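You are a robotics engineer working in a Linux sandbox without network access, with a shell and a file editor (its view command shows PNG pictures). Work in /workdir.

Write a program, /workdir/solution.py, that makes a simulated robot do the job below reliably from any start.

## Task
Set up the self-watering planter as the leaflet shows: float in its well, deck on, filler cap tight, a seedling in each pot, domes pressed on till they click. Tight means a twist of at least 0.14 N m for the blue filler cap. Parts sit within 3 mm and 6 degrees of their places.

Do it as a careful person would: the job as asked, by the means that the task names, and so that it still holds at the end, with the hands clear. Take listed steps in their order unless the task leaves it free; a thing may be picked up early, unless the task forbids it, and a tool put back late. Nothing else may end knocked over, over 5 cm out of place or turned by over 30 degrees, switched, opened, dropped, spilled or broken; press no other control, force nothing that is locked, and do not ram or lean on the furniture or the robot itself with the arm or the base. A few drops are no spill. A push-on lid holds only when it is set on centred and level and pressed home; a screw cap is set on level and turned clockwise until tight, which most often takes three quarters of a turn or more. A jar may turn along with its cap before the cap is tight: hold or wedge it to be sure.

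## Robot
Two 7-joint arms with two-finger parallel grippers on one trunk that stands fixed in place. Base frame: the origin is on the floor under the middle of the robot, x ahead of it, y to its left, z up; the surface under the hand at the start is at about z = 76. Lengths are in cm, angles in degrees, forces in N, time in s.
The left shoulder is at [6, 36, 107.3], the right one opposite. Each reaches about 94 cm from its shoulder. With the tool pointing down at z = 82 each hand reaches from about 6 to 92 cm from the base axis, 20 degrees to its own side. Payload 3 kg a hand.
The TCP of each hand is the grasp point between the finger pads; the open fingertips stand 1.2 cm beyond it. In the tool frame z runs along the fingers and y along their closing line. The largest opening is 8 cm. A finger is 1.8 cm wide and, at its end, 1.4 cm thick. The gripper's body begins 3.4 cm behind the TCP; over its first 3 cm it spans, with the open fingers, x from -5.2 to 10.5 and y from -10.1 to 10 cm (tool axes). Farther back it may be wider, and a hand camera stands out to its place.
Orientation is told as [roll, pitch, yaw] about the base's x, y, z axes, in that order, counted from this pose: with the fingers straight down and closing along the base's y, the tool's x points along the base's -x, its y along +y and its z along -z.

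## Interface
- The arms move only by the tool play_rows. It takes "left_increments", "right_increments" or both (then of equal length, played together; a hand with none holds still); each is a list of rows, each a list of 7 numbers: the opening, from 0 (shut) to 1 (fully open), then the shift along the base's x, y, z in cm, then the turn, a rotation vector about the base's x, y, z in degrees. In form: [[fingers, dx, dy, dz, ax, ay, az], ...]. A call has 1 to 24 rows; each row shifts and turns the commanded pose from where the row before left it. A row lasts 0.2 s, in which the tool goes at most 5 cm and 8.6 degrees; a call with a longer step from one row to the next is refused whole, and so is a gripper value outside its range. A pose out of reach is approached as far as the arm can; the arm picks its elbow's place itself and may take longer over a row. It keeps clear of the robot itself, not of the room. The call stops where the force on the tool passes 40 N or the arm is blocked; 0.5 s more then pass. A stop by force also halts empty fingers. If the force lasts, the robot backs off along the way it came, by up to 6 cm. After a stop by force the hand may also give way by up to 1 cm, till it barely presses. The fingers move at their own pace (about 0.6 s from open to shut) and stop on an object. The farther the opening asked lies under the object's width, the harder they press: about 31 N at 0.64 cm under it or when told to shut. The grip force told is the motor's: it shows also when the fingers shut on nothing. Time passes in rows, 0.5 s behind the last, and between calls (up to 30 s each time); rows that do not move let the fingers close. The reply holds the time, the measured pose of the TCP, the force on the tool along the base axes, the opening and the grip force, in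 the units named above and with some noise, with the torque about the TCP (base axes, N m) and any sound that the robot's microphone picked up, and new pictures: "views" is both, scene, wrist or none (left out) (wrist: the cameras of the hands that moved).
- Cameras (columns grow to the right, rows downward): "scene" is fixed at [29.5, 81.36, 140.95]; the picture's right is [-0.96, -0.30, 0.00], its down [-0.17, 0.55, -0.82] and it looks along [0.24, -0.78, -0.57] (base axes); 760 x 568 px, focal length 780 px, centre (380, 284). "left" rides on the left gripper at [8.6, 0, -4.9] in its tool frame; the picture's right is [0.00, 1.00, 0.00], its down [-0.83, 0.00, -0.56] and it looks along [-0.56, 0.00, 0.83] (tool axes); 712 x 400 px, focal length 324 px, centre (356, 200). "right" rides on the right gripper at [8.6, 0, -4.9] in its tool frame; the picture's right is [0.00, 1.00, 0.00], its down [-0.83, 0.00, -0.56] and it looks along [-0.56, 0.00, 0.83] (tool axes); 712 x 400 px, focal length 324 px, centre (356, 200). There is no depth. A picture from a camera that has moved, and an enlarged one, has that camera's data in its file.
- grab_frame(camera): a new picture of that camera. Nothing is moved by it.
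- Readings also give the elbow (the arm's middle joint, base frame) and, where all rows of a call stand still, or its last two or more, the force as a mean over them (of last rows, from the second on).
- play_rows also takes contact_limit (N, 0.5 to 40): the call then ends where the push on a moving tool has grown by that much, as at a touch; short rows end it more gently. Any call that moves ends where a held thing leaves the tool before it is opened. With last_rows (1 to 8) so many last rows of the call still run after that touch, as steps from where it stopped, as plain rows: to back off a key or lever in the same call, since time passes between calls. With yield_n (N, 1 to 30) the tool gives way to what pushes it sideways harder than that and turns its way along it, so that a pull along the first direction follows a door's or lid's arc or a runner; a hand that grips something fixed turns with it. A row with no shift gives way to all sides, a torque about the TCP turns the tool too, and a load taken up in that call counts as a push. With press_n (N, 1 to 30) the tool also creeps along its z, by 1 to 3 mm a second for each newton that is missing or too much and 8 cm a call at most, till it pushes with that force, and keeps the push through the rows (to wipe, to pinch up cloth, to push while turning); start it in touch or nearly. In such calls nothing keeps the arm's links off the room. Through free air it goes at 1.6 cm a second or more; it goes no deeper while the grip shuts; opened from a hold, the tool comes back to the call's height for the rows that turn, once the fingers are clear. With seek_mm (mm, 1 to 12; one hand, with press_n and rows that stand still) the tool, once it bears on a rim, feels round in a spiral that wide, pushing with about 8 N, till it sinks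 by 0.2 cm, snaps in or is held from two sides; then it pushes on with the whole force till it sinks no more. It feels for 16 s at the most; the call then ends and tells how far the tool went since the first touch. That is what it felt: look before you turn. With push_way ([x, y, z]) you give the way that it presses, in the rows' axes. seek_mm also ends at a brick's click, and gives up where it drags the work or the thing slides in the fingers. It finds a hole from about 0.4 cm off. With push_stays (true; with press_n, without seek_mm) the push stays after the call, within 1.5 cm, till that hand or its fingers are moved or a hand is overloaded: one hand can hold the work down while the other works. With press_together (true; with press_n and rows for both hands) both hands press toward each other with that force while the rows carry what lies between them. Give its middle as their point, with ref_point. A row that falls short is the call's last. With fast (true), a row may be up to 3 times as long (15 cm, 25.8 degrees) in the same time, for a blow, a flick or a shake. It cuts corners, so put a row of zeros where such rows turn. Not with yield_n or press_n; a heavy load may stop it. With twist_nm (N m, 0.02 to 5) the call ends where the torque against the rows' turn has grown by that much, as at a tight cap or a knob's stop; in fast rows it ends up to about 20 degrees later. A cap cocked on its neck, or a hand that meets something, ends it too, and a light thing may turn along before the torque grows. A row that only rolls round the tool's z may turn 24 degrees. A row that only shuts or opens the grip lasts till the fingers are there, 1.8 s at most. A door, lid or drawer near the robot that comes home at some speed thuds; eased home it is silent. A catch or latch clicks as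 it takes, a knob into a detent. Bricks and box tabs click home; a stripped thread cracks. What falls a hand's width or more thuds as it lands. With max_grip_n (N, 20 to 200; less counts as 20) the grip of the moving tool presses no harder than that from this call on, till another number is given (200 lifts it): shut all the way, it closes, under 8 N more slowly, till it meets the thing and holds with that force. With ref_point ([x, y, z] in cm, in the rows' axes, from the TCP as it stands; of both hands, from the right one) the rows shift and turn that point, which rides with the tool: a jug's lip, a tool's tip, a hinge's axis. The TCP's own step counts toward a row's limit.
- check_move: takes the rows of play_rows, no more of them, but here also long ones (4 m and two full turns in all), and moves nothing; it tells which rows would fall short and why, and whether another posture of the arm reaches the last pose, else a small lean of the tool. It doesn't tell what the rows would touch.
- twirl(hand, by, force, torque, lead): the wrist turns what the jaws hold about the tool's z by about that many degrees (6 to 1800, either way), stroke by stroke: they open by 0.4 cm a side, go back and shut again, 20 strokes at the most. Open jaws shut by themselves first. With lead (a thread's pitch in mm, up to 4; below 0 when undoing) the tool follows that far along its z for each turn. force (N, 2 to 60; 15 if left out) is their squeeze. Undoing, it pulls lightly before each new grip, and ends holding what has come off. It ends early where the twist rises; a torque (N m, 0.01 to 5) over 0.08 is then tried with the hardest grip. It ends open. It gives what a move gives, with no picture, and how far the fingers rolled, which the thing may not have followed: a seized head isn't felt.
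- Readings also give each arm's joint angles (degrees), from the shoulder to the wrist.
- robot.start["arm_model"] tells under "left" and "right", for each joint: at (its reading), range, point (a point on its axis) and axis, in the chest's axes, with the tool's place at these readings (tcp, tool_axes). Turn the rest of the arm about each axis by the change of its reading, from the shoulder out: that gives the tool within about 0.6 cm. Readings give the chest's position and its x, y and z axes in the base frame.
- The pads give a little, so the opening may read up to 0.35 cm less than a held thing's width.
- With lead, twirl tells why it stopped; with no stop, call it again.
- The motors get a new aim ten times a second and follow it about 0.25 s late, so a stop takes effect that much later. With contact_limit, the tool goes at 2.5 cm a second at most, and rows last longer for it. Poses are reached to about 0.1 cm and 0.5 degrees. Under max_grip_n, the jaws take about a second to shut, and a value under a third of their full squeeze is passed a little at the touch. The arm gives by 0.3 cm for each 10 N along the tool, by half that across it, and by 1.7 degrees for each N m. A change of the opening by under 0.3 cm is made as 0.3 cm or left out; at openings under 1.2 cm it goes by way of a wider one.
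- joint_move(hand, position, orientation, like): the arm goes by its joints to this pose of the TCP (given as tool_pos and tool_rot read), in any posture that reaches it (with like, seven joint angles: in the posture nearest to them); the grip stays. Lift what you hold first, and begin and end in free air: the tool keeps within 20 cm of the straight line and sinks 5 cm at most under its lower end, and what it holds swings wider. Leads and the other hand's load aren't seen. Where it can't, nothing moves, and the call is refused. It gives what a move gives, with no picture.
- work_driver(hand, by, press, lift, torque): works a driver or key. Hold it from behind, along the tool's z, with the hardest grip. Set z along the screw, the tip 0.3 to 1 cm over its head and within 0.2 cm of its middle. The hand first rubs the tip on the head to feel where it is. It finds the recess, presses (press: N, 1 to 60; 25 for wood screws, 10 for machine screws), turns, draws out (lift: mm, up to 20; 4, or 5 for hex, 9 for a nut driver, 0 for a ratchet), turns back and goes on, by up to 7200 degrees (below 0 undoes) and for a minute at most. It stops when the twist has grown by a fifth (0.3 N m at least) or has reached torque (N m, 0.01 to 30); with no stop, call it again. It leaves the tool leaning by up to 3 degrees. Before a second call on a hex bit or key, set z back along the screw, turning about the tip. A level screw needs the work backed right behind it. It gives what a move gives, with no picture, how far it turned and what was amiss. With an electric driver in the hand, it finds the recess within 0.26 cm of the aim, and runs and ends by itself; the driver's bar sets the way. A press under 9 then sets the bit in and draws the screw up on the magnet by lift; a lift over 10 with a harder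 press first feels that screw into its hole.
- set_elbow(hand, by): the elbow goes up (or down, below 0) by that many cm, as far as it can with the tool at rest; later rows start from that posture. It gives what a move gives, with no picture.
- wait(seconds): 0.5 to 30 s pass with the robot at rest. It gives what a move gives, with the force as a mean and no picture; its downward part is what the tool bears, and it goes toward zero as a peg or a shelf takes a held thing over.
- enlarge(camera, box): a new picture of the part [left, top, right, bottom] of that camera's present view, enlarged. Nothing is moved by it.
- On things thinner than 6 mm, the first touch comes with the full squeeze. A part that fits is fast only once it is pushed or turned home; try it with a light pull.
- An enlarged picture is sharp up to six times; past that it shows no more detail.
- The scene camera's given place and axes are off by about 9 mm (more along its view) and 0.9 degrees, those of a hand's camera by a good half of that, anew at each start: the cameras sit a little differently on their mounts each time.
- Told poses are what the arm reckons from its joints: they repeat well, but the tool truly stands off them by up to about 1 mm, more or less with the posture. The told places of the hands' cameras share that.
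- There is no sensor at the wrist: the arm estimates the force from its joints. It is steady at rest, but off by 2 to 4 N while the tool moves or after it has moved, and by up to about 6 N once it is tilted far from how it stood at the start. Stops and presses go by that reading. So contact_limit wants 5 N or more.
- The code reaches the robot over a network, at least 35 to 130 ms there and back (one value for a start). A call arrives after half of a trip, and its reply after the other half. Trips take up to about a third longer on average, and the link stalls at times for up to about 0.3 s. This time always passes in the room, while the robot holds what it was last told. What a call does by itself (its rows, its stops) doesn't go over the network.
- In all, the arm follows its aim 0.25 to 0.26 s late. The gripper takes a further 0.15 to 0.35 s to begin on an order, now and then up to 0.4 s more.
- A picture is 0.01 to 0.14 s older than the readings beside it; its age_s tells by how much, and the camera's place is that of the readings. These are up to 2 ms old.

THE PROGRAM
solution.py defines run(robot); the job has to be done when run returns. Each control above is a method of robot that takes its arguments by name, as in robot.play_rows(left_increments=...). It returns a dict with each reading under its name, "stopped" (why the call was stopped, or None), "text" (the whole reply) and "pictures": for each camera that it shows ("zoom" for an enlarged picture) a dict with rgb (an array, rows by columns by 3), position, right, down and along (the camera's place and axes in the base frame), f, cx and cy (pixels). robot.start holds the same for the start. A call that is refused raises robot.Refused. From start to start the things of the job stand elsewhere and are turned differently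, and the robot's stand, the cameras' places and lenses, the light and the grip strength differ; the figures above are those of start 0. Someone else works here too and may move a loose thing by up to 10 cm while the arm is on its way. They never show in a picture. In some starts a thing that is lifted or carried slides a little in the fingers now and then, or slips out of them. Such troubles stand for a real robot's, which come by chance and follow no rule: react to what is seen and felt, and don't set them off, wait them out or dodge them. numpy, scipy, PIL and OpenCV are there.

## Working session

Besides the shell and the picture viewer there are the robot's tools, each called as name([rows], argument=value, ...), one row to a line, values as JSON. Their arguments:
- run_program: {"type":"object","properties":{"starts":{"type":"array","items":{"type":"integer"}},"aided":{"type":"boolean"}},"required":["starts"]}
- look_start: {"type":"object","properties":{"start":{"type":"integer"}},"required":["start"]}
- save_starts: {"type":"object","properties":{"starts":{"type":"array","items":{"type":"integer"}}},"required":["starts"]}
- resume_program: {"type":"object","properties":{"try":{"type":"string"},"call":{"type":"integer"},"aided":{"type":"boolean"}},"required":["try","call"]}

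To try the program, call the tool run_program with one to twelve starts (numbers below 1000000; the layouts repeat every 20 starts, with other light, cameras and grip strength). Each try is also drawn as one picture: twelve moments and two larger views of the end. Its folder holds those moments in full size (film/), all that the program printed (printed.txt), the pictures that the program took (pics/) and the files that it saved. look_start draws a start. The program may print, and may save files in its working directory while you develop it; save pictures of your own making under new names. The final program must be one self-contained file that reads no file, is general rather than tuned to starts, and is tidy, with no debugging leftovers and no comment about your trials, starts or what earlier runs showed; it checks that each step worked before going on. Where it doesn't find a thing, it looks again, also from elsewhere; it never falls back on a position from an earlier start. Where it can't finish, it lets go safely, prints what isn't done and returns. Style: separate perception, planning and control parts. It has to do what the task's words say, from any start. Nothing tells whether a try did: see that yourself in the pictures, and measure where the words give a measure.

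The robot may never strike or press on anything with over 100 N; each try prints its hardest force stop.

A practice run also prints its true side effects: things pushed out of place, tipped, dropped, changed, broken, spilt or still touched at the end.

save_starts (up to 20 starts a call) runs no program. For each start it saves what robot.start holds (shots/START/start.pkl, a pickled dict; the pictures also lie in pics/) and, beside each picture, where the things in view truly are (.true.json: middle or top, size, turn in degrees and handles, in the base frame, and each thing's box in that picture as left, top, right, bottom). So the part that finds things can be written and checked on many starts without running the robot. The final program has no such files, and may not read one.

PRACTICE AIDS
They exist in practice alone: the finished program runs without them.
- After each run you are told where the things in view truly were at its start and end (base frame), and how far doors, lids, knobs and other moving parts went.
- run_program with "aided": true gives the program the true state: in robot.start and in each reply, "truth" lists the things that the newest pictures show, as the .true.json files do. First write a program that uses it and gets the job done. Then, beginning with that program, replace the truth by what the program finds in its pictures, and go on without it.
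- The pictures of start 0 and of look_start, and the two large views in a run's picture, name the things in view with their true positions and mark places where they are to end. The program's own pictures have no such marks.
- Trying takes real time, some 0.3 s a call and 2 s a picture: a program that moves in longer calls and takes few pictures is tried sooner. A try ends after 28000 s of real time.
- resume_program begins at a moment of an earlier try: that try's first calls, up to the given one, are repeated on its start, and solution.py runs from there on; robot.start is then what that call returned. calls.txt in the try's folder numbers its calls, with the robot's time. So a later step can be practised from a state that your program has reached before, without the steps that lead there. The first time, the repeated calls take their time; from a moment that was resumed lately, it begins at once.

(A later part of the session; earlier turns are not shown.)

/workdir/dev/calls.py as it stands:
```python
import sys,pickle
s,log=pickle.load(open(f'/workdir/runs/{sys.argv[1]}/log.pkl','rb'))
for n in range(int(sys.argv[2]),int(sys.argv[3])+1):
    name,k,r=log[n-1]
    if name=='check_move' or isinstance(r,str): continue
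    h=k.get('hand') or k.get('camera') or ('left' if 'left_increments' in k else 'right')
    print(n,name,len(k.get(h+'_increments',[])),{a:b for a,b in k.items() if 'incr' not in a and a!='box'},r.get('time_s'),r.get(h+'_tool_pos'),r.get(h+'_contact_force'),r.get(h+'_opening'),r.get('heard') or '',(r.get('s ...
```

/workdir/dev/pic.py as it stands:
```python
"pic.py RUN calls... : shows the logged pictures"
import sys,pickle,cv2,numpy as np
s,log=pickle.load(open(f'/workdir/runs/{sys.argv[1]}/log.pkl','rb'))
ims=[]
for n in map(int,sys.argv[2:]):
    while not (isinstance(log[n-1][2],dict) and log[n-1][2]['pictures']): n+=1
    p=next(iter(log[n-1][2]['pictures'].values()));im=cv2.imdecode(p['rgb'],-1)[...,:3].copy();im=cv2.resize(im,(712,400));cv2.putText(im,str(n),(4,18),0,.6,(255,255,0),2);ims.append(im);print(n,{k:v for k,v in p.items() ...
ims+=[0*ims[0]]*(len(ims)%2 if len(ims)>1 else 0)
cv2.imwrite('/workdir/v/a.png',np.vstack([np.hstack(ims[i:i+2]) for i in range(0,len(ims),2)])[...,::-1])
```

```bash
cd /workdir && cat src/62* src/64*
```

```text
# ======================================================================================================
# Control: getting about, and looking
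# ======================================================================================================

class Mover:
    """Moves one arm at a time along planned ways; the other waits at its home, off to the side."""

    def __init__(self, arms, planner):
        self.arms, self.planner = arms, planner

    @property
    def snaps(self):
        """How many clicks have been heard so far."""
        return sum(arm.snaps for arm in self.arms)

    def travel(self, arm, goals, alone=True):
        """Takes the arm to the first of the goals to which there is a way, and returns that one's number."""
        if alone:
            self.park(self.planner.other(arm))
            if not arm.load and arm.wound_up(50):
                self.park(arm)
        numbers = range(len(goals))
        for number in (*numbers[:3], *numbers[3::len(goals) // 6 + 1]):
            for route in Router(self.planner, arm, goals[number]).routes()[:3 if len(goals) > 1 else 8]:
                if arm.can_follow(route.way):
                    if not route.narrow:
                        arm.follow(route.way)
                    elif arm.feel(*((pose, 1.0) for pose in route.way), limit=12)["stopped"]:
                        raise Trouble(f"the {arm.hand} arm touched something on its way")
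                    return number
        raise Trouble(f"the {arm.hand} arm finds no way")

    def park(self, arm):
        if arm.pose.off(arm.home)[0] > 2:
            self.travel(arm, [arm.home], alone=False)
            if not arm.load and arm.wound_up(25):
                arm.unwind()

    def back_off(self):
        """Gets the hands out from between things: straight up with a load, else back the way they point."""
        for arm in self.arms:
            for distance in (0, 3, 6, 9):
                pose = arm.pose.shifted(distance * EZ) if arm.load else arm.pose.along(-distance)
                if np.isfinite(self.planner.judge(arm, [pose], arm.opening, under_way=True, caution=6)[0]):
                    break
            if distance and arm.can_follow([pose]):
                arm.follow([pose], 1.5)

    def holds(self, thing):
        """The arm that holds the thing, if any does."""
        return next((arm for arm in self.arms if arm.load is thing), None)

    def nearest(self, point):
        return min(self.arms, key=lambda arm: norm(arm.pose.p - point))

    def arm_for(self, point):
        """The arm that holds something, or else the one on that side."""
        return max(self.arms, key=lambda arm: (arm.load is not None, SIDE[arm.hand] * point[1]))


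class Scout:
    """Takes the pictures from which things are found."""

    # Each view: the point looked at, from the board's middle and to the hand's own side; yaw, lean and distance.
    SURVEY = [(2, 10, 0, 15, 42), (3, 12, 45, -10, 36), (3, 10, 0, -22, 36), (3, 8, -45, -5, 36),
              (10, 27, -55, -5, 38), (8, 30, 0, -15, 34), (-8, 20, 0, -20, 34),
              (10, 17, -145, -22, 34)]
    OVERVIEW = [(14, 32, -60, -5, 62), (16, 40, 0, -5, 62), (12, 30, 0, -22, 60),
                (18, 14, 0, 0, 66), (14, 32, 50, -5, 62)]
    PROMISING = {**FAINT, DOME: 0.58}  # any white edge looks a little like the rim of a dome

    def __init__(self, world, mover):
        self.world, self.mover = world, mover
        self.leads, self.doubted = [], None

    def high_view(self, arm, pose):
        """Goes, high over the table, to that pose or the nearest that the arm reaches, and takes a picture."""
        for _ in range(30):
            if arm.kinematics.reaches(pose):
                break
            out = (pose.p - arm.kinematics.points[0]) * [1, 1, 0]
            pose = pose.shifted(1.5 * unit(out) * np.sign(55 - norm(out)))
        if arm.can_follow([pose]):
            arm.follow([pose])
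        return arm.look()

    def board_view(self, arm, board, x, y, yaw, lean, distance):
        side = SIDE[arm.hand]
        return self.high_view(arm, arm.aimed(board.middle + [x, side * y, 0], side * yaw, lean, distance))

    def survey(self):
        """Finds everything, with both cameras from many sides."""
        world, arms, views, close_views, far_views = self.world, self.mover.arms, [], [], []
        for arm in arms:
            arm.follow([arm.home])
        for arm in arms:
            views.append(self.high_view(arm, Pose([45, 14 * SIDE[arm.hand], 112], TOOL_DOWN)))
            arm.camera.balance(views[-1])
            arm.follow([arm.home])
        board = Search(BOARD, views, Ground()).long_thing(np.array([65, 0]), 30)
        for arm in arms:
            far_views += [self.board_view(arm, board, *view) for view in self.OVERVIEW]
            for x, y, *rest in self.SURVEY:
                views.append(self.board_view(arm, board, x, y, *rest))
                if y < 15:
                    close_views.append(arm.look(board.middle + [1, 0, 2] + circle(10, 0)[0]))
            arm.follow([arm.home])
        world.find_large(board, views, close_views, far_views)
        for shape in (POT, PLUG, CAP, FLOAT, DOME):
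            for thing in world.sightings(shape, views, world.one(BOARD).middle, np.array([25, 50])):
                world.accept(thing)
                if shape in world.missing() and thing not in world.things:
                    self.leads.append(thing.middle)
        for view in views + far_views:
            world.clutter.add(view, world.things)
        world.clutter.conclude(world.things)

    def views_of(self, point, count, distance):
        """Pictures of a place from different sides."""
        arm, views = self.mover.arm_for(point), []
        for _ in range(count):
            self.mover.travel(arm, self.mover.planner.viewpoints(arm, point, distance, views))
            views.append(arm.look())
            if arm.load:
                views[-1].fingers.append(Thing(arm.load.shape, arm.load.pose))
        return views

    def forget(self, thing):
        """Notes that a thing has to be looked for anew, first near where it was."""
        if thing.shape.round:
            self.world.strike_out(thing)
            self.leads.insert(0, thing.middle * [1, 1, 0] + (TABLE_Z + 3) * EZ)
        else:
            self.doubted = thing

    def find_long_thing(self, thing):
        """Looks for the planter or the loose deck, which stays in doubt till it is found."""
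        self.doubted = thing
        self.world.find_again(thing, self.views_of(thing.middle, 4, 38))
        self.doubted = None

    def look_around(self, place):
        """Looks whether the missing parts sit in their seats, and returns what else may be one of them."""
        world, views = self.world, self.views_of(place, 3, 32)
        if world.one(TROUGH).distance(place) < 6:
            world.refit_planter(views)
            if world.deck_came_off(views):
                self.find_long_thing(world.one(DECK))
        for shape in world.missing():
            world.find_seated(shape, views)
        return [thing for shape in world.missing() for thing in world.sightings(shape, views, place, 16)]

    def find_missing(self):
        """Looks for what was lost: where it was last, and then all over the place of work.

        A sighting is checked from more sides, at once if it is promising, and else when no place is left to search.
        """
        world, sightings = self.world, []
        if self.doubted:
            self.find_long_thing(self.doubted)
        places = self.leads + list(world.one(BOARD).middle + grid((-14, 6), (-36, -12, 12, 36), (2,)))
        places, self.leads = sorted(places, key=lambda place: norm(place - places[0])), []
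        while world.missing():
            sightings = [thing for thing in sightings if thing.shape in world.missing() and thing.score > 0.35]
            best = best_of(sightings) if sightings else None
            if best and (best.score > self.PROMISING.get(best.shape, LIKELY) or not places):
                sightings.remove(best)
                world.accept(world.search(best, self.views_of(best.middle, 4, 28)).round_thing(best.middle))
            elif places:
                sightings += self.look_around(places.pop(0))
            else:
                raise Trouble(f"a {world.missing()[0].name} is not to be found")


# ======================================================================================================
# Control: taking a part up and setting it down
# ======================================================================================================

class Handler:
    """Grasps and places under the eye of the hand's camera, and by feel over the last centimetres."""

    HOVER = 5.0
    SLACK = {FLOAT: 0.3, DECK: 0.19, CAP: 0.42, POT: 0.6, PLUG: 0.6, DOME: 0.3}  # a part this near its seat is in

    def __init__(self, world, mover):
        self.world, self.mover, self.planner = world, mover, mover.planner

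    @staticmethod
    def close_look(arm, thing, margin=1.0):
        return arm.look(thing.pose.to_world(grid(*zip(thing.shape.low - margin, thing.shape.high + margin))))

    def reach_for(self, arm, thing, grip, opening, alone=True):
        """Brings the open fingers around the thing, looking on the way."""
        planned, views = thing.pose @ grip, []
        arm.order = opening
        with self.planner.shunning(arm, planned):
            self.mover.travel(arm, [planned.along(-APPROACH)], alone)
        self.world.check_neighbours(arm.look(), thing)
        for back, then in ((APPROACH, 3.5), (3.5, 0.0)):
            views.append(self.close_look(arm, thing))
            before = thing.pose
            self.world.refit(thing, views[-1:])
            if len(views) > 1 and thing.pose.off(before)[0] < 0.6:
                self.world.refit(thing, views)
            tool = thing.pose @ grip
            if np.any(np.greater(tool.off(planned), (0.6, 6))):
                if tool.off(planned)[0] > 2 or np.isinf(self.planner.judge(arm, [tool], opening)[0]):
                    raise Trouble(f"the {thing.name} lies otherwise than planned for")
            with self.planner.shunning(arm, tool):
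                arm.follow([tool.along(-back)], 2.0)
                if arm.feel((tool.along(-then - 0.6), 0.5), (tool.along(-then), 0.2), limit=8)["stopped"]:
                    raise Lost(thing, f"the hand touched something on its way to the {thing.name}")
        arm.settle(tool)

    def take(self, plan):
        arm, thing, grips = plan.arm, plan.thing, plan.grips
        self.reach_for(arm, thing, plan.grip, grips.opening)
        with self.planner.shunning(arm, arm.pose):
            arm.open_to(0)
            if not -0.5 < arm.opening - grips.width < 0.35:
                arm.open_to(grips.opening)
                raise Lost(thing, f"the fingers did not shut on the {thing.name} as they should")
        if thing.shape is DECK and not self.world.of(STAND):
            self.world.things.append(Thing(STAND, thing.pose))
        arm.load, arm.grips, arm.hold, arm.attempts = thing, grips, arm.pose.inverse() @ thing.pose, 0
        arm.follow([arm.pose.shifted(3.5 * EZ)], 1.2)

    def hover(self, arm, seat, goals):
        """Brings the load over its seat and measures both; returns the tool pose in which it will sit."""
        load, world = arm.load, self.world
        for _ in range(4):
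            lift = (seat.entry + self.HOVER) * seat.up
            ends = self.planner.endings(arm, goals or [seat.pose])
            if not ends:
                raise Trouble(f"the {load.name} can't be set down the way it is held")
            end = ends[self.mover.travel(arm, [(end @ arm.hold.inverse()).shifted(lift) for end in ends])]
            offset = seat.base.pose.inverse() @ end
            close = arm.look(np.vstack([load.skin, end.to_world(load.shape.skin * [1.3, 1.3, 1])]))
            held = Search(load.shape, [close], None).held(load.pose, arm.pose)
            if held.match > 0.35:
                load.move_to(held.pose)
                arm.hold = arm.pose.inverse() @ load.pose
            if seat.base in world.fitted:
                world.refit_planter([arm.look()])
                world.refit_base(seat.base, close)
            tool = seat.base.pose @ offset @ arm.hold.inverse()
            if np.all(np.less(tool.shifted(lift).off(arm.pose), (0.5, 3))):
                return tool
        raise Trouble(f"the {load.name} does not come to rest over its place")

    def lower(self, arm, seat, tool):
        """Lets the load down, in small circles where it meets a rim; returns how far it stays above its seat."""
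        def above(height, aside=0.0):
            return tool.shifted(max(height, 0.02) * seat.up + aside)

        def left():
            return (arm.pose.p - tool.p) @ seat.up

        arm.settle(above(seat.entry + 0.5))
        arm.feel((above(seat.entry - 0.4), 0.1), (above(0), 0.18))
        if seat.base in self.world.fitted:
            rim, down = left(), (-seat.up).tolist()
            if rim > min(self.SLACK[seat.shape], 0.3):
                shares = np.linspace(0, 1, 17)
                circles = [above(rim - 0.28 * share, 0.15 * turn(720 * share * EZ)[0]) for share in shares]
                arm.follow([above(rim + 0.3)])
                arm.feel(*((pose, 0.15) for pose in (*circles, above(0))), limit=10)
            if left() > self.SLACK[seat.shape] and seat.shape in (FLOAT, CAP):
                arm.press(8, seek_mm=3, push_way=down)
            elif seat.shape is CAP:
                arm.press(8, push_way=down)  # sets it level, should the rim have turned it in the fingers
        return left()

    def let_go(self, arm):
        arm.load = None
        arm.open_to(arm.grips.release)
        arm.follow([arm.pose.along(-2), arm.pose.along(-7)], 2.0)

    def put(self, arm, seat, goals=None):
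        """Sets the load into its seat, lets go and backs off."""
        for _ in range(2 if seat.shape.round else 4):
            arm.attempts += 1
            tool = self.hover(arm, seat, goals)
            if self.lower(arm, seat, tool) < (0.6 if goals else self.SLACK[seat.shape]):
                return self.let_go(arm)
            arm.follow([tool.shifted((seat.entry + self.HOVER) * seat.up)], 1.5)
        raise Trouble(f"the {seat.shape.name} does not go into its place")

    def check(self, arm, seat, thing):
        views = [arm.look()]
        if thing.shape is not DECK:
            self.world.refit_planter(views)
        if not self.world.seen_in(seat, thing, views):
            raise Lost(thing, f"the {thing.name} does not sit as it should")

    def touch(self, arm, spot, ignore, yaws, leans):
        """Brings the shut fingertips down on that spot till they touch it."""
        tools = [spot @ Pose(R=tool_rotation(yaw, lean)).along(-1.2) for yaw in yaws for lean in leans]
        costs = self.planner.stances(arm, tools, 0, ignore) + [tool.off(arm.pose)[1] / 60 for tool in tools]
        tools = [tools[i] for i in np.argsort(costs)]
        arm.order = 0
        tool = tools[self.mover.travel(arm, [tool.shifted(3 * spot.axis) for tool in tools])]
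        arm.settle(tool.shifted(0.8 * spot.axis))
        if not arm.feel((tool.shifted(-0.7 * spot.axis), 0.12))["stopped"]:
            raise Lost(ignore[0], f"the {ignore[0].name} was not felt where it was seen")

    def set_down(self, arm):
        """Gets rid of the load on a free spot, or else right under the hand."""
        thing = arm.load
        rests = self.planner.standing_rests(thing) + self.planner.lying_rests(thing) if thing.shape.round else []
        if arm.attempts < 5 and self.planner.endings(arm, rests):
            return self.put_aside(arm, rests)
        arm.feel((arm.pose.shifted((TABLE_Z - thing.skin[:, 2].min()) * EZ), 0.2))
        self.let_go(arm)
        raise Lost(thing, f"the {thing.name} had to be set down where it was")

    def put_aside(self, arm, goals):
        """Sets the load down in one of those poses on the table or the board, and sees how it stays."""
        thing = arm.load
        self.put(arm, Seat(thing.shape, Thing(BOARD, Pose()), Pose(), entry=0.2), goals)
        if thing.shape.round and thing.pose.tilt < 120:
            R = tilted(LYING[thing.shape], bearing(thing.pose.axis)) if thing.pose.tilt > 45 else np.eye(3)
            spot = thing.middle if thing.pose.tilt > 45 else thing.pose.p
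            thing.move_to(Pose(self.world.ground().rest(thing.shape, R, spot[None, :2])[0], R))
        self.world.refit(thing, [self.close_look(arm, thing, 2.0)])

    def shove(self, plan):
        """Pushes or rolls a thing out of a tight place; where it then lies has to be seen anew."""
        arm, thing, tool = plan.arm, plan.thing, plan.tool
        arm.order = 0
        with self.planner.shunning(arm, tool):
            self.mover.travel(arm, [tool.along(-APPROACH)])
            touched = arm.feel((tool.along(-0.6), 0.4), (tool.shifted(-0.9 * plan.rolls * EZ), 0.12))["stopped"]
            if plan.rolls and touched:
                arm.play(arm.path([arm.pose.shifted(plan.shift)], 0.15, 3.0), press_n=7, push_way=[0, 0, -1])
            elif not (plan.rolls or touched):
                arm.feel((tool.shifted(plan.shift), 0.4), limit=8)
                thing.pose = thing.pose.shifted(arm.pose.p - tool.p)
            arm.follow([arm.pose.shifted(EZ), arm.pose.along(-APPROACH)], 1.0)
```

```bash
cd /workdir && cat src/70*; cat dev/hook.py
```

```text
# ======================================================================================================
# The job
# ======================================================================================================

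class Job:
    """The leaflet's steps in their order, each checked, and tried anew where it went wrong."""

    TRIES = 10
    TORQUE, PITCH_MM, LEAST_TURN = 0.25, 3, 150

    def __init__(self, robot):
        arms = [Arm(robot, hand) for hand in HANDS]
        self.world = World()
        self.planner = Planner(self.world, arms)
        self.mover = Mover(arms, self.planner)
        self.scout = Scout(self.world, self.mover)
        self.handler = Handler(self.world, self.mover)
        self.snaps_before, self.cap_turned = {}, 0.0

    def steps(self):
        yield "find the parts", self.scout.survey
        yield "stand the trough firmly", self.steady_trough
        yield "put the float in its well", partial(self.fit, FLOAT)
        yield "put the deck on", partial(self.fit, DECK)
        yield "screw the filler cap tight", self.screw_cap
        for shape, number in itertools.product((POT, PLUG), range(3)):
            yield f"put {shape.name} {number + 1} in", partial(self.fit, shape, number)
        for number in range(3):
            yield f"press dome {number + 1} on", partial(self.click_dome, number)
        yield "look it all over", self.look_over

    def run(self):
        steps = list(self.steps())
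        while steps and self.attempt(*steps[0]):
            steps.pop(0)
        for arm in self.mover.arms:
            self.attempt(f"clear the {arm.hand} hand", partial(self.clear, arm), looking=False)
        print("Not done: " + "; ".join(name for name, _ in steps) + "." if steps else "The planter is set up.")

    def attempt(self, name, action, looking=True):
        """Tries a step till it works; before a new try the hands back off, and what was lost is looked for."""
        for tries in range(self.TRIES):
            try:
                if tries:
                    self.mover.back_off()
                if looking and self.world.things:
                    self.scout.find_missing()
                action()
                return True
            except (Trouble, ArithmeticError, LookupError, ValueError) as trouble:
                print(f"To {name}: {trouble}.")
                if isinstance(trouble, Lost):
                    self.scout.forget(trouble.thing)
        return False

    def clear(self, arm):
        if arm.load:
            self.handler.set_down(arm)
        self.mover.park(arm)

    def take_for(self, seat):
        """Takes up a part for that seat; one that lies badly for it is first brought to a free spot."""
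        for arm in self.mover.arms:
            if arm.load:
                if arm.load.shape is seat.shape and arm.attempts < 2 and self.planner.endings(arm, [seat.pose]):
                    return arm
                self.handler.set_down(arm)
        for _ in range(10):
            things = self.world.loose(seat.shape)
            things = [thing for thing in things if self.world.is_on_planter(thing)] or things
            direct, detour = self.planner.best_transfer(things, lambda thing: [seat.pose]), None
            if seat.shape.round:
                detour = self.planner.detour(things, direct)
            elif not direct or things[0].pose.tilt > 3:
                direct = self.planner.best_transfer(things, lambda thing: [seat.pose], spare=True)
            if isinstance(detour, Shove):
                self.handler.shove(detour)
                self.scout.forget(detour.thing)
                self.scout.find_missing()
            elif detour:
                self.handler.take(detour)
                self.handler.put_aside(detour.arm, [detour.goal])
            elif direct:
                self.handler.take(direct)
                return direct.arm
            else:
                break
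        raise Lost(things[0], f"no {seat.shape.name} can be grasped")

    def fit(self, shape, number=0):
        """Brings a part into its seat, unless one sits there already, and returns it."""
        world, seat = self.world, self.world.seats(shape)[number]
        if seat.base not in world.fitted:
            self.fit(seat.base.shape)
        for thing in world.of(shape):
            if seat.holds(thing) and not self.mover.holds(thing):
                world.admit(thing, seat, seat.depth(thing))
                return thing
        arm = self.take_for(seat)
        thing = arm.load
        self.handler.put(arm, seat)
        self.handler.check(arm, seat, thing)
        return thing

    def steady_trough(self):
        """Sets the trough wholly onto the board where it would rock under a push."""
        trough = self.world.one(TROUGH)
        if self.mover.holds(trough) or not self.world.stands_firm(trough):
            goals = self.planner.firm_places(trough)[:60:10]
            plans = (self.planner.best_transfer([trough], lambda _: [goal]) for goal in goals)
            plan = None if self.mover.holds(trough) else next(filter(None, plans), None)
            if plan:
                self.handler.take(plan)
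            if self.mover.holds(trough):
                self.handler.put_aside(self.mover.holds(trough), [plan.goal] if plan else goals)
        self.world.level = trough.pose.p[2]

    def screw_cap(self):
        """Sets the cap on and turns it till it is tight, while the other hand holds the planter down."""
        cap, seat = self.fit(CAP), self.world.seats(CAP)[0]
        arm = self.mover.arm_for(cap.middle - seat.base.middle)
        helper = self.planner.other(arm)
        spot = seat.base.pose @ Pose([0.7 - DECK.HALF[0], 0, DECK.THICKNESS])
        self.handler.touch(helper, spot, [seat.base, self.world.one(TROUGH)], span(30, 15), (0, 10, 20))
        helper.press(10, push_way=[0, 0, -1], push_stays=True)
        grips = [Pose([0, 0, 1.35], tool_rotation(yaw)) for yaw in range(0, 360, 15)]
        costs = self.planner.stances(arm, [cap.pose @ grip for grip in grips], GRIPS[CAP].opening)
        self.handler.reach_for(arm, cap, grips[np.argmin(costs)], GRIPS[CAP].opening, alone=False)
        for _ in range(5):
            rolled, tight = arm.twirl(360, self.TORQUE, self.PITCH_MM)
            self.cap_turned += rolled
            if tight or rolled < 350:
                break
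        jammed = tight and self.cap_turned < self.LEAST_TURN
        if jammed:
            self.cap_turned = 0
            arm.twirl(-self.LEAST_TURN, 2 * self.TORQUE, -self.PITCH_MM)
        arm.open_to(GRIPS[CAP].opening)
        arm.follow([arm.pose.along(-7)], 2.0)
        helper.follow([helper.pose.along(-7)], 2.0)
        self.handler.check(arm, seat, cap)
        if jammed or not tight:
            raise Trouble("the cap did not go down tight")

    def click_dome(self, number):
        """Sets a dome on, and presses on its knob, harder and harder, till it clicks."""
        def clicked():
            return self.mover.snaps > self.snaps_before[number]

        seat = self.world.seats(DOME)[number]
        if number not in self.snaps_before or not any(map(seat.holds, self.world.of(DOME))):
            self.snaps_before[number] = self.mover.snaps
        dome = self.fit(DOME, number)
        if not clicked():
            arm = self.mover.nearest(dome.middle)
            self.handler.touch(arm, dome.pose.along(DOME.height), [dome], range(0, 360, 15), (0,))
            for force in (10, 15, 20, 25, 30):
                if not clicked():
                    arm.press(force)
            arm.follow([arm.pose.along(-4)], 2.0)
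            if not clicked():
                self.world.fitted.remove(dome)
                self.take_for(seat)
                raise Trouble("no click was heard, so the dome is set on anew")

    def look_over(self):
        """Sees that the domes are all still on; one that is not is put on anew."""
        world = self.world
        for number in range(3):
            self.click_dome(number)
        views = self.scout.views_of(world.one(DECK).middle, 2, 24)
        world.refit_planter(views)
        for dome in world.of(DOME):
            if world.search(dome, views).near(dome.pose, 1).certainty < LIKELY:
                raise Lost(dome, "a dome is no longer on its pot")


def run(robot):
    Job(robot).run()


# ---------------- development hooks (not part of the final program) ----------------
import pickle, time, traceback
np.set_printoptions(precision=2, suppress=True, linewidth=200)
_LOG, _T = [], {'truth': [], 't': 0}
_NAMES = {'white planter trough': TROUGH, 'cork float': FLOAT, 'green planter deck': DECK, 'small clay pot': POT, 'basil seedling plug': PLUG, 'clear dome': DOME, 'blue filler cap': CAP}
_OUT = []
def say(*a):
    _OUT.append(' '.join(map(str, ('%5.0f' % _T['t'], len(_LOG), *a))))
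    if _T.get('echo'): _print(_OUT[-1])
_print = print
def print(*a):
    say('!!', *a); _T.get('echo') or _print(len(_LOG), *a)
    k = str(a[0]).split(':')[0]; _T[k] = _T.get(k, 0) + 1
    if _T[k] > 4 or _T['t'] > 2400: raise RuntimeError('dev abort')
class Spy:
    def __init__(s, robot): s.robot, s.start, s.Refused = robot, robot.start, robot.Refused
    def __getattr__(s, name):
        def call(**k):
            t0, s0 = time.time(), _T['t']
            try: r = getattr(s.robot, name)(**k)
            except s.Refused as e:
                _LOG.append((name, k, str(e))); say('REFUSED', name, e); raise
            _LOG.append((name, k, {**r, 'pictures': {c: {**p, 'rgb': cv2.imencode('.png', np.asarray(p['rgb']))[1]} for c, p in (r.get('pictures') or {}).items()}}))
            if r.get('truth'): _T['truth'] = r['truth']
            _T['t'] = r.get('time_s', _T['t']); _T.setdefault('wall', []).append((name, time.time() - t0, _T['t'] - s0, len(k.get('left_increments') or k.get('right_increments') or [])))
            extra = [l for l in r['text'].split('\n') if l.strip() and not l.startswith(('left_', 'right_', 'chest', 'time_s', 'stops so far')) and 'joints allow' not in l]
            if name not in ('grab_frame', 'enlarge') and extra and 'every row is in reach' not in r['text']:
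                h = k.get('hand') or ('left' if 'left_increments' in k else 'right')
                say('  ', name, {a: b for a, b in k.items() if 'incr' not in a}, ' / '.join(extra).replace("; the commanded pose now lies on the row's line, as far along as the tool got", '')[:330], r.get(h + '_tool_pos'), r.get(h + '_contact_force'))
            return r
        return call
def terr(t):
    c = [q for q in _T['truth'] if _NAMES.get(q['name']) is t.shape]
    if not c: return ''
    q = min(c, key=lambda q: norm(t.middle - q['centre']))
    return f" err{t.middle - q['centre']} tilt {t.pose.tilt:.1f}/{q['tilt']}" + ('' if t.shape.round else f" yaw{wrap(t.pose.yaw - q['yaw']):.1f}")
def after(cls, name, f):
    old = getattr(cls, name)
    def new(*a, **k):
        r = old(*a, **k); f(r, *a, **k); return r
    setattr(cls, name, new)
def before(cls, name, f):
    old = getattr(cls, name)
    def new(*a, **k):
        f(*a, **k); return old(*a, **k)
    setattr(cls, name, new)
def tool_text(arm, t):
    c = arm.kinematics.coordinates(t.p, t.R); return f'{c[:3].round(1)} y{c[6]:.0f} l{c[3:5].round()}'
_F = []
after(Search, 'fitted', lambda r, *a: _F.append(r))
def best(shape):
    c = [t for t in _F if t.shape is shape]; _F[:] = [t for t in _F if t.shape is not shape]
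    t = max(c, key=lambda t: t.score, default=None); return f's{t.score:.2f} m{t.match:.2f} n{len(c)}' if t else ''
before(World, 'refit', lambda *a: _F.clear())
before(World, 'refit_planter', lambda *a: _F.clear())
after(World, 'refit', lambda r, w, t, v: say('  refit', t.name, len(v), best(t.shape), t.middle, f't{t.pose.tilt:.0f}', terr(t)))
after(World, 'refit_planter', lambda r, w, v: say('  planter', [f'{f.match:.2f}' for f in _F], terr(w.one(TROUGH))) or _F.clear())
before(World, 'seen_in', lambda *a: _F.clear())
after(World, 'seen_in', lambda r, w, s, t, v: say('  seen_in', t.name, r, [(round(f.score, 2), round(f.match, 2), s.pose.to_local(f.pose.p).round(2).tolist(), round(angle_between(f.pose.axis, s.up).item(), 1)) for f in (max(_F[:len(_F) // 2], key=lambda f: f.match), max(_F[len(_F) // 2:], key=lambda f: f.match))]))
after(World, 'refit_base', lambda r, w, t, a: say('  base', t.name, [f'{f.match:.2f}' for f in _F], t.middle, terr(t)))
after(World, 'find_again', lambda r, w, t, v: say('  found again', t.name, best(t.shape), t.middle, round(t.pose.yaw), terr(t)))
after(World, 'sightings', lambda r, w, sh, v, c, h: say('  parts', sh.name, [(t.middle.round(1).tolist(), round(t.score, 2), round(t.pose.tilt)) for t in r], 'doubt'))
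after(World, 'accept', lambda r, w, t: len(_LOG) > 104 and say('  accept parts', t.name, t in w.things, f's{t.score:.2f}', t.middle, terr(t)))
after(World, 'find_large', lambda r, w, *a: say('  large', [(t.name, t.middle.round(1).tolist(), round(t.score, 2), round(t.pose.yaw), round(t.pose.tilt)) for t in w.things]))
after(Search, 'held', lambda r, s, pose, tool: say('  held', r.name, f'm{r.match:.2f}', 'slid', (r.middle - pose.to_world(r.shape.middle)) @ tool.R, turn_vector(r.pose.R @ pose.R.T) @ tool.R, terr(r)))
before(Handler, 'shove', lambda s, p: say('take shove', p.arm.hand, p.thing.name, f'cost {p.cost:.1f}', tool_text(p.arm, p.tool), p.shift, 'rolls' * p.rolls))
before(Handler, 'take', lambda s, p: say('take', p.arm.hand, p.thing.name, f'w{p.grips.width} cost {p.cost:.1f}', tool_text(p.arm, p.thing.pose @ p.grip), '->', p.goal.p.round(1), f'tilt {p.thing.pose.tilt:.0f}>{p.goal.tilt:.0f}'))
after(Handler, 'lower', lambda r, s, arm, seat, tool: say('  lowered', f'left {r:.2f}', 'off', arm.pose.p - tool.p, 'F', arm.force, 'op', arm.opening, 'dq %.0f' % abs(arm.joints - arm.kinematics.solve(arm.pose.p[None], arm.pose.R[None])[0]).max()))
after(Job, 'look_over', lambda r, j: say('  over', [(round(f.score, 2), round(f.match, 2)) for f in _F if f.shape is DOME]))
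before(Job, 'attempt', lambda s, name, *a, **k: say('==', name))
after(Arm, 'unwind', lambda r, a: say('  unwound', a.hand, a.joints.round()))
after(Router, 'routes', lambda r, s: r and r[0].costs.max() > 10 and say('  route', 'narrow' * bool(r[0].narrow), round(r[0].costs.max(), 1), len(r[0].costs), r[0].costs.argmax()))
_run = run
def run(robot):
    t0 = time.time()
    try: _run(Spy(robot))
    except Exception as e: say(traceback.format_exc()); _print(e if 'dev abort' in str(e) else traceback.format_exc()[-600:])
    finally:
        if not _T.get('echo'):
            open('trace.txt', 'w').write('\n'.join(_OUT) + '\n'); pickle.dump((dict(robot.start), _LOG), open('log.pkl', 'wb')); pickle.dump(_T.get('wall'), open('wall.pkl', 'wb'))
        _print('calls', len(_LOG), 'pictures', sum(l[0] in ('grab_frame', 'enlarge') for l in _LOG), 'sim %.0f real %.0f cpu %.0f' % (_T['t'], time.time() - t0, time.process_time()))
```

```bash
cd /workdir && cat dev/brief.sh; ls runs/043_start6 runs/043_start6/film | head -50; grep -n '!!\|take\|found again\|FAULT\|held' runs/043_start6/trace.txt | cut -c1-220 | head -40
```

```text
#!/bin/bash
# brief trace: troubles, stops, plans
for r in "$@"; do echo "#### $r"; grep -E '!!|take |leant|REFUSED|Traceback|stopped in row|unwound|found again|parts |False|twirl|heard|fell|short' /workdir/runs/$r/trace.txt | grep -v "changed by as much" | sed -e "s/'push_way': \[[^]]*\]//" -e "s/{'hand': '[a-z]*', 'by': 360, 'force': 25, 'torque': 0.25, 'lead': 3}//" | cut -c1-${W:-170}; done
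runs/043_start6:
calls.txt
film
film.png
log.pkl
pics
printed.txt
solution.py
trace.txt
wall.pkl

runs/043_start6/film:
00_0s.png
01_19s.png
02_43s.png
03_63s.png
04_85s.png
05_104s.png
06_160s.png
07_188s.png
08_223s.png
09_264s.png
10_332s.png
11_445s.png
11:  120 102 take right float w0.8 cost 4.0 [ 68.8 -19.3  81.5] y0 l[ -0. -10.] -> [48.6  5.2 77.9] tilt 0>0
15:  171 117 FAULT drop/float/0/0.02/0
17:  176 121 !! To put the float in its well: the float was dropped on purpose.
21:  202 142 take right float w0.8 cost 3.5 [ 67.6 -17.8  81.5] y0 l[ -0. -10.] -> [48.6  5.2 77.9] tilt 0>0
25:  228 159   held float m0.61 slid [-0.02 -0.   -0.02] [-0.02 -0.01  0.  ]  err[0.05 0.07 0.04] tilt 0.4/1
32:  240 167 take right deck w2.2 cost 9.1 [62.3 -5.8 79.6] y-0 l[-0. -0.] -> [49.1 -5.2 82.4] tilt 0>0
36:  262 183    play_rows {} stopped in row 13 (right hand): the held thing left the tool; the commanded pose is now the measured one [58.15, -5.33, 89.97] [2.2, -1.3, 0.7]
37:  264 184 !! To put the deck on: the deck slipped out of the fingers.
38:  283 199   found again deck s0.79 m0.75 n29 [62.58 -4.57 80.55] -45  err[-0.02  0.03 -0.15] tilt 16.2/17 yaw-0.5
39:  283 199 take left deck w2.2 cost 10.5 [62.9 -5.2 79.9] y-137 l[25. -6.] -> [49.1 -5.2 82.4] tilt 16>0
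43:  322 217 !! To put the deck on: the fingers did not shut on the deck as they should.
44:  350 234 !! To put the deck on: the deck is not to be found.
45:  397 246 !! To put the deck on: the deck is not to be found.
46:  445 258 !! To put the deck on: the deck is not to be found.
```

```bash
cd /workdir && grep -n '!!\|take\|FAULT\|accept' runs/043_start18/trace.txt | cut -c1-200 | tail -30; echo; grep -n '!!\|take\|FAULT\|accept\|route' runs/043_start17/trace.txt | cut -c1-200 | tail -30;  echo; grep -n '!!\|take\|FAULT\|accept\|route' runs/043_start9/trace.txt | cut -c1-200 | tail -30
```

```text
26:  204 143 FAULT drop/deck/0/0.1/0
28:  209 147 !! To put the deck on: the deck was dropped on purpose.
30:  223 159 take right deck w2.2 cost 8.4 [73.  -0.8 78.9] y-0 l[-0.  3.] -> [66.2  0.  82.4] tilt 17>0
40:  263 184 take right filler cap w3.3 cost 18.3 [ 86.  -17.7  77.7] y-45 l[-14. -14.] -> [ 66.1 -10.4  84. ] tilt 0>0
60:  412 242 take left pot w4.7 cost 2.5 [63.8 29.7 81.6] y0 l[-0.  0.] -> [66.4  8.8 79.9] tilt 0>0
71:  452 269 take left pot w4.7 cost 3.5 [72.8 25.9 81.6] y-45 l[ 0. -0.] -> [66.3  2.3 79.9] tilt 0>0
75:  472 284 FAULT drop/pot/1/0.1/0
77:  478 288 !! To put pot 2 in: the pot was dropped on purpose.
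81:  505 310   accept parts pot True s0.79 [74.04 23.45 79.08]  err[ 0.04 -0.05 -0.02] tilt 79.3/79
82:  505 310 take left pot w4.7 cost 4.3 [78.7 26.2 81.6] y-0 l[0. 0.] -> [66.3  2.3 79.9] tilt 0>0
93:  545 336 take left pot w4.7 cost 12.0 [74.3 25.6 79.8] y-96 l[-9.  1.] -> [54.2 34.  76.5] tilt 79>16
100:  579 360 take left pot w4.7 cost 3.4 [54.3 34.  80.5] y-0 l[0. 0.] -> [66.3 -4.  79.9] tilt 0>0
111:  617 385 take left seedling w3.3 cost 2.0 [78.7 19.1 82.1] y-0 l[0. 0.] -> [66.2  8.7 80.3] tilt 0>0
122:  652 409 take left seedling w3.3 cost 2.5 [71.5 19.  82.1] y15 l[0. 0.] -> [66.2  2.4 80.3] tilt 0>0
126:  671 424 FAULT drop/seedling/1/0.2/0
129:  677 428 !! To put seedling 2 in: the seedling was dropped on purpose.
134:  710 450   accept parts seedling True s0.53 [74.13  7.47 78.69]  err[ 0.03  0.07 -0.01] tilt 80.3/84
135:  710 450 take right seedling w3.3 cost 11.4 [55.2 22.  78. ] y177 l[ -2. -43.] -> [53.   4.  76.3] tilt 83>12
142:  760 478 take left seedling w3.3 cost 2.7 [53.1  4.  81. ] y-0 l[ 0. -0.] -> [66.3  2.3 80.3] tilt 0>0
153:  807 507 !! To put seedling 3 in: no seedling can be grasped.
157:  843 529   accept parts seedling True s0.42 [73.8   7.18 79.21]  err[-0.3  -0.22  0.51] tilt 77.4/84
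158:  843 529 !! To put seedling 3 in: no seedling can be grasped.
162:  876 550   accept parts seedling True s0.48 [73.98  7.47 78.87]  err[-0.12  0.07  0.17] tilt 76.8/84
163:  876 550 !! To put seedling 3 in: no seedling can be grasped.
167:  913 571   accept parts seedling True s0.53 [74.14  7.44 78.63]  err[ 0.04  0.04 -0.07] tilt 82.8/84
168:  913 571 !! To put seedling 3 in: no seedling can be grasped.
172:  946 592   accept parts seedling True s0.50 [73.96  7.18 79.01]  err[-0.14 -0.22  0.31] tilt 79.2/84
173:  946 592 !! To put seedling 3 in: no seedling can be grasped.
179:    arm = self.take_for(seat)
180:  File "solution.py", line 2426, in take_for

20:  204 143   accept parts float True s0.67 [69.98 -3.93 78.79]  err[-0.02  0.07 -0.01] tilt 0.0/0
21:  204 143 take right float w0.8 cost 6.2 [69.9 -4.  81.5] y15 l[  5. -19.] -> [ 51.3 -10.3  77.9] tilt 0>0
32:  242 168 take right deck w2.2 cost 6.7 [62.3 -0.8 79.6] y-0 l[ 0. -0.] -> [51.3  0.  82.4] tilt 0>0
43:  282 196 take right filler cap w3.3 cost 2.5 [ 59.3 -26.4  78.5] y30 l[0. 0.] -> [ 51.3 -10.4  83.9] tilt 0>0
63:  429 254 take left pot w4.7 cost 2.8 [56.8 28.5 81.6] y-75 l[-0. -0.] -> [51.3  8.8 79.9] tilt 0>0
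67:  453 271 FAULT drop/pot/0/0.35/0
69:  458 275 !! To put pot 1 in: the pot was dropped on purpose.
74:  490 297   accept parts pot True s0.86 [50.01 25.96 79.13]  err[0.01 0.06 0.03] tilt 179.9/180
75:  490 297 take left pot w4.7 cost 3.8 [63.7 26.2 81.6] y-0 l[ 0. -0.] -> [51.3  8.8 79.9] tilt 0>0
86:  530 322 take left pot w4.7 cost 10.8 [41.7 31.3 78.7] y-14 l[-19. -13.] -> [51.1 36.4 76.5] tilt 78>16
93:  566 346 take left pot w4.7 cost 3.0 [51.1 36.5 80.5] y0 l[-0. -0.] -> [51.3  2.4 79.9] tilt 0>0
104:  604 372 take left pot w3.8 cost 6.7 [50.3 26.4 80.7] y60 l[-35.  20.] -> [49.4 37.3 79.7] tilt 180>115
112:  647 397 take left pot w4.7 cost 8.4 [50.9 35.7 78.5] y-57 l[33. 21.] -> [39.1 22.4 76.5] tilt 79>16
119:  682 421 take right pot w4.7 cost 4.0 [39.2 22.4 80.5] y-0 l[ 0. -0.] -> [51.2 -4.  79.9] tilt 0>0
131:  732 452 take left seedling w3.3 cost 2.0 [63.7 19.1 82.2] y-0 l[0. 0.] -> [51.3  8.8 80.3] tilt 0>0
142:  781 481 take left seedling w3.3 cost 2.5 [56.5 19.1 82.1] y15 l[ 0. -0.] -> [51.2  2.3 80.3] tilt 0>0
153:  820 507 take left seedling w3.3 cost 3.0 [50.5 20.  82.1] y-30 l[ 0. -0.] -> [51.2 -4.1 80.3] tilt 0>0
157:  839 522 FAULT drop/seedling/2/0.1/0
160:  845 526 !! To put seedling 3 in: the seedling was dropped on purpose.
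164:  870 547   accept parts seedling True s0.81 [50.58 16.07 80.4 ]  err[ 0.08 -0.03 -0.  ] tilt 0.0/0
165:  870 547 take left seedling w3.3 cost 4.4 [50.6 16.1 82.1] y-90 l[-0.  0.] -> [51.2 -4.  80.4] tilt 0>0
176:  908 573 take right dome w4.75 cost 2.0 [ 49.3 -26.1  79.8] y-0 l[ 0. -0.] -> [51.3  8.7 84.1] tilt 0>0
180:  935 590 FAULT drop/dome/0/0.02/0
183:  940 594 !! To press dome 1 on: the dome was dropped on purpose.
188:  969 615   accept parts dome True s0.76 [ 48.37 -34.25  78.3 ]  err[ 0.07  0.05 -0.  ] tilt 149.7/150
189:  969 615 take right dome w4.75 cost 5.0 [ 68.7 -21.2  79.4] y14 l[  7. -12.] -> [51.3  8.7 84.1] tilt 17>0
203: 1035 654 take right dome w4.75 cost 4.3 [ 66.4 -32.4  78.7] y-30 l[ 0. -0.] -> [51.1  2.3 84. ] tilt 0>0
216: 1090 690 take right dome w4.75 cost 17.6 [ 48.  -34.4  79.4] y60 l[-45.   7.] -> [ 42.2 -25.8  78.4] tilt 150>89
223: 1130 715 take right dome w4.75 cost 10.9 [ 40.4 -24.1  78.4] y130 l[-38. -32.] -> [51.2 -4.1 84. ] tilt 90>0
240: 1201 759 !! The planter is set up.

138:  801 488 !! To put seedling 1 in: the seedling was dropped on purpose.
145:  840 514   accept parts seedling True s0.80 [60.59 14.94 80.3 ]  err[-0.01 -0.06 -0.1 ] tilt 0.0/0
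146:  840 514 take left seedling w3.3 cost 2.1 [68.6 19.  82. ] y-0 l[0. 0.] -> [54.9  7.3 80.3] tilt 0>0
157:  881 540 take left seedling w3.3 cost 2.6 [60.6 14.9 82.1] y15 l[-0.  0.] -> [54.9  0.9 80.3] tilt 0>0
168:  920 566 take right seedling w3.3 cost 33.8 [47.5 20.6 77.7] y188 l[  6. -44.] -> [55.1 -5.6 80.3] tilt 105>0
179:  977 597 !! To put seedling 3 in: the seedling does not sit as it should.
183:  992 607 take right dome w4.75 cost 2.0 [ 66.4 -24.2  79.7] y15 l[0. 0.] -> [54.9  7.3 84. ] tilt 0>0
187: 1015 622 FAULT drop/dome/0/0.5/0
189: 1021 626 !! To press dome 1 on: the dome was dropped on purpose.
218: 1137 700   accept parts dome True s0.75 [ 74.68 -42.18  78.25]  err[-0.12 -0.08 -0.05] tilt 90.2/90
219: 1137 700 take right dome w4.75 cost 2.0 [ 52.5 -26.5  79.8] y-45 l[0. 0.] -> [54.9  7.3 84. ] tilt 0>0
232: 1195 736 take right dome w4.75 cost 6.1 [ 76.6 -23.2  78.6] y15 l[  5. -19.] -> [54.9  0.9 84. ] tilt 0>0
245: 1252 772 take right dome w4.7 cost 40.7 [ 74.4 -41.8  78.7] y128 l[-36. -28.] -> [ 59.1 -22.3  79.4] tilt 90>89
248: 1268 779 !! To press dome 3 on: the hand touched something on its way to the dome.
249: 1268 779   route narrow 11.4 34 0
252: 1322 804   accept parts dome True s0.75 [ 74.71 -42.19  78.23]  err[-0.09 -0.09 -0.07] tilt 90.2/90
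253: 1322 804 take right dome w4.75 cost 48.6 [ 73.3 -43.2  78.9] y-140 l[ 13. -28.] -> [ 47.9 -28.1  78.4] tilt 90>89
254: 1322 804   route narrow 10.1 24 22
259: 1355 815 !! To press dome 3 on: the hand touched something on its way to the dome.
260: 1355 815   route narrow 20.9 23 0
263: 1402 839   accept parts dome True s0.76 [ 74.7  -42.18  78.22]  err[-0.1  -0.08 -0.08] tilt 90.2/90
264: 1402 839 take right dome w4.7 cost 55.9 [ 74.5 -41.9  78.7] y-52 l[-24. -18.] -> [ 47.1 -29.9  78.4] tilt 90>89
269: 1418 848 !! To press dome 3 on: the hand touched something on its way to the dome.
270: 1418 848   route narrow 24.4 11 0
273: 1457 871   accept parts dome True s0.76 [ 74.69 -42.17  78.25]  err[-0.11 -0.07 -0.05] tilt 90.2/90
274: 1457 871 take right dome w4.75 cost 58.4 [ 73.3 -43.2  78.9] y40 l[ 13. -28.] -> [ 47.1 -29.9  78.4] tilt 90>89
275: 1457 871   route narrow 13.3 19 18
279: 1493 887   route narrow 36.4 23 0
283: 1524 899 take right dome w4.75 cost 11.1 [ 46.  -27.4  78.5] y127 l[-41. -31.] -> [55.  -5.6 84. ] tilt 91>1
300: 1598 943 !! The planter is set up.
```

```bash
cd /workdir && sed -n 36,50p runs/043_start6/trace.txt | cut -c1-260; python dev/calls.py 043_start6 199 222 | cut -c1-200; python dev/pic.py 043_start6 207 211 222 226 230 234
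```

```text
  262 183    play_rows {} stopped in row 13 (right hand): the held thing left the tool; the commanded pose is now the measured one [58.15, -5.33, 89.97] [2.2, -1.3, 0.7]
  264 184 !! To put the deck on: the deck slipped out of the fingers.
  283 199   found again deck s0.79 m0.75 n29 [62.58 -4.57 80.55] -45  err[-0.02  0.03 -0.15] tilt 16.2/17 yaw-0.5
  283 199 take left deck w2.2 cost 10.5 [62.9 -5.2 79.9] y-137 l[25. -6.] -> [49.1 -5.2 82.4] tilt 16>0
  308 207   refit deck 1 s0.82 m0.84 n1 [62.67 -4.66 80.66] t17  err[ 0.07 -0.06 -0.04] tilt 16.7/17 yaw-0.4
  312 210   refit deck 1 s0.80 m0.86 n1 [62.69 -4.66 80.63] t17  err[ 0.09 -0.06 -0.07] tilt 16.8/17 yaw-0.5
  312 210   refit deck 2 s0.86 m0.87 n1 [62.68 -4.66 80.65] t17  err[ 0.08 -0.06 -0.05] tilt 16.7/17 yaw-0.4
  322 217 !! To put the deck on: the fingers did not shut on the deck as they should.
  350 234 !! To put the deck on: the deck is not to be found.
  397 246 !! To put the deck on: the deck is not to be found.
  445 258 !! To put the deck on: the deck is not to be found.
  445 258 Traceback (most recent call last):
  File "solution.py", line 2385, in attempt
    self.scout.find_missing()
    ~~~~~~~~~~~~~~~~~~~~~~~^^
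199 grab_frame 0 {'camera': 'right'} None None None None  
201 play_rows 24 {} 297.2 [36.31, -49.68, 121.75] [1.5, 0.2, 1.3] 0.0  
202 play_rows 10 {} 299.7 [35.0, -54.06, 108.0] [2.3, -0.5, 2.0] 0.0  
204 play_rows 24 {} 305.6 [58.63, -1.12, 93.55] [-3.5, -0.1, -0.4] 3.83  
205 play_rows 8 {} 307.8 [61.89, -8.86, 87.99] [-0.8, 0.2, 1.8] 3.83  
206 grab_frame 0 {'camera': 'left'} None None None None  
207 enlarge 0 {'camera': 'left'} None None None None  
208 play_rows 2 {} 309.1 [62.19, -9.1, 88.09] [-2.2, 0.4, 0.7] 3.83  
209 play_rows 14 {'contact_limit': 8} 312.5 [62.63, -6.73, 83.1] [-1.2, -2.2, 1.5] 3.83  
210 enlarge 0 {'camera': 'left'} None None None None  
211 play_rows 2 {} 313.8 [62.64, -6.75, 83.13] [-1.1, -1.6, 1.4] 3.83  
212 play_rows 10 {'contact_limit': 8} 316.4 [63.0, -5.31, 79.92] [-1.7, -1.8, -0.6] 3.83  
213 play_rows 2 {} 317.4 [63.01, -5.28, 80.0] [-1.2, -2.2, -2.3] 3.83  
214 play_rows 2 {} 318.4 [63.01, -5.31, 79.88] [-1.6, -1.8, -1.9] 3.83  
215 play_rows 2 {} 319.4 [62.94, -5.24, 80.01] [-0.7, -0.8, -2.5] 3.83  
216 play_rows 2 {'max_grip_n': 20} 321.0 [62.94, -5.24, 80.03] [-0.3, -1.0, -1.9] 2.6  
217 play_rows 2 {'max_grip_n': 20} 322.4 [62.94, -5.24, 80.03] [-0.6, -0.6, -2.3] 3.78  
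219 play_rows 6 {} 324.3 [62.68, -6.48, 82.69] [-1.0, 0.0, -2.8] 3.78  
221 play_rows 24 {} 330.2 [38.49, 46.59, 107.83] [0.1, -1.9, -0.5] 3.78  
222 play_rows 8 {} 332.4 [35.1, 54.09, 107.99] [0.0, -0.5, 0.9] 3.78  
207 {'position': array([67.48, -5.76, 95.5 ]), 'right': array([ 0.6894, -0.6829, -0.2417]), 'down': array([-0.6483, -0.7305,  0.2149]), 'along': array([-0.3233,  0.0086, -0.9462]), 'f': 325.2, 'cx': 357.8, 'cy': 201.0, 'age_s': 0.021}
225 {'position': array([ 41.59, -12.23, 111.3 ]), 'right': array([-0.3361,  0.9419, -0.0024]), 'down': array([0.7597, 0.2726, 0.5904]), 'along': array([ 0.5568,  0.1966, -0.8071]), 'f': 323.6, 'cx': 356.0, 'cy': 200.0, 'age_s': 0.046}
225 {'position': array([ 41.59, -12.23, 111.3 ]), 'right': array([-0.3361,  0.9419, -0.0024]), 'down': array([0.7597, 0.2726, 0.5904]), 'along': array([ 0.5568,  0.1966, -0.8071]), 'f': 323.6, 'cx': 356.0, 'cy': 200.0, 'age_s': 0.046}
228 {'position': array([ 45.51,   9.77, 111.29]), 'right': array([ 6.386e-01,  7.694e-01, -4.000e-04]), 'down': array([ 0.6202, -0.5144,  0.5922]), 'along': array([ 0.4555, -0.3785, -0.8058]), 'f': 323.6, 'cx': 356.0, 'cy': 200.0, 'age_s': 0.027}
231 {'position': array([ 48.53, -29.15, 106.13]), 'right': array([-0.864 ,  0.5035,  0.0031]), 'down': array([0.339 , 0.5772, 0.7428]), 'along': array([ 0.3722,  0.6429, -0.6694]), 'f': 323.6, 'cx': 356.0, 'cy': 200.0, 'age_s': 0.03}
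234 {'position': array([ 54.92,   8.74, 115.24]), 'right': array([ 8.656e-01,  5.008e-01, -1.000e-04]), 'down': array([ 0.4572, -0.7901,  0.4084]), 'along': array([ 0.2045, -0.3536, -0.9128]), 'f': 323.6, 'cx': 356.0, 'cy': 200.0, 'age_s': 0.035}
```

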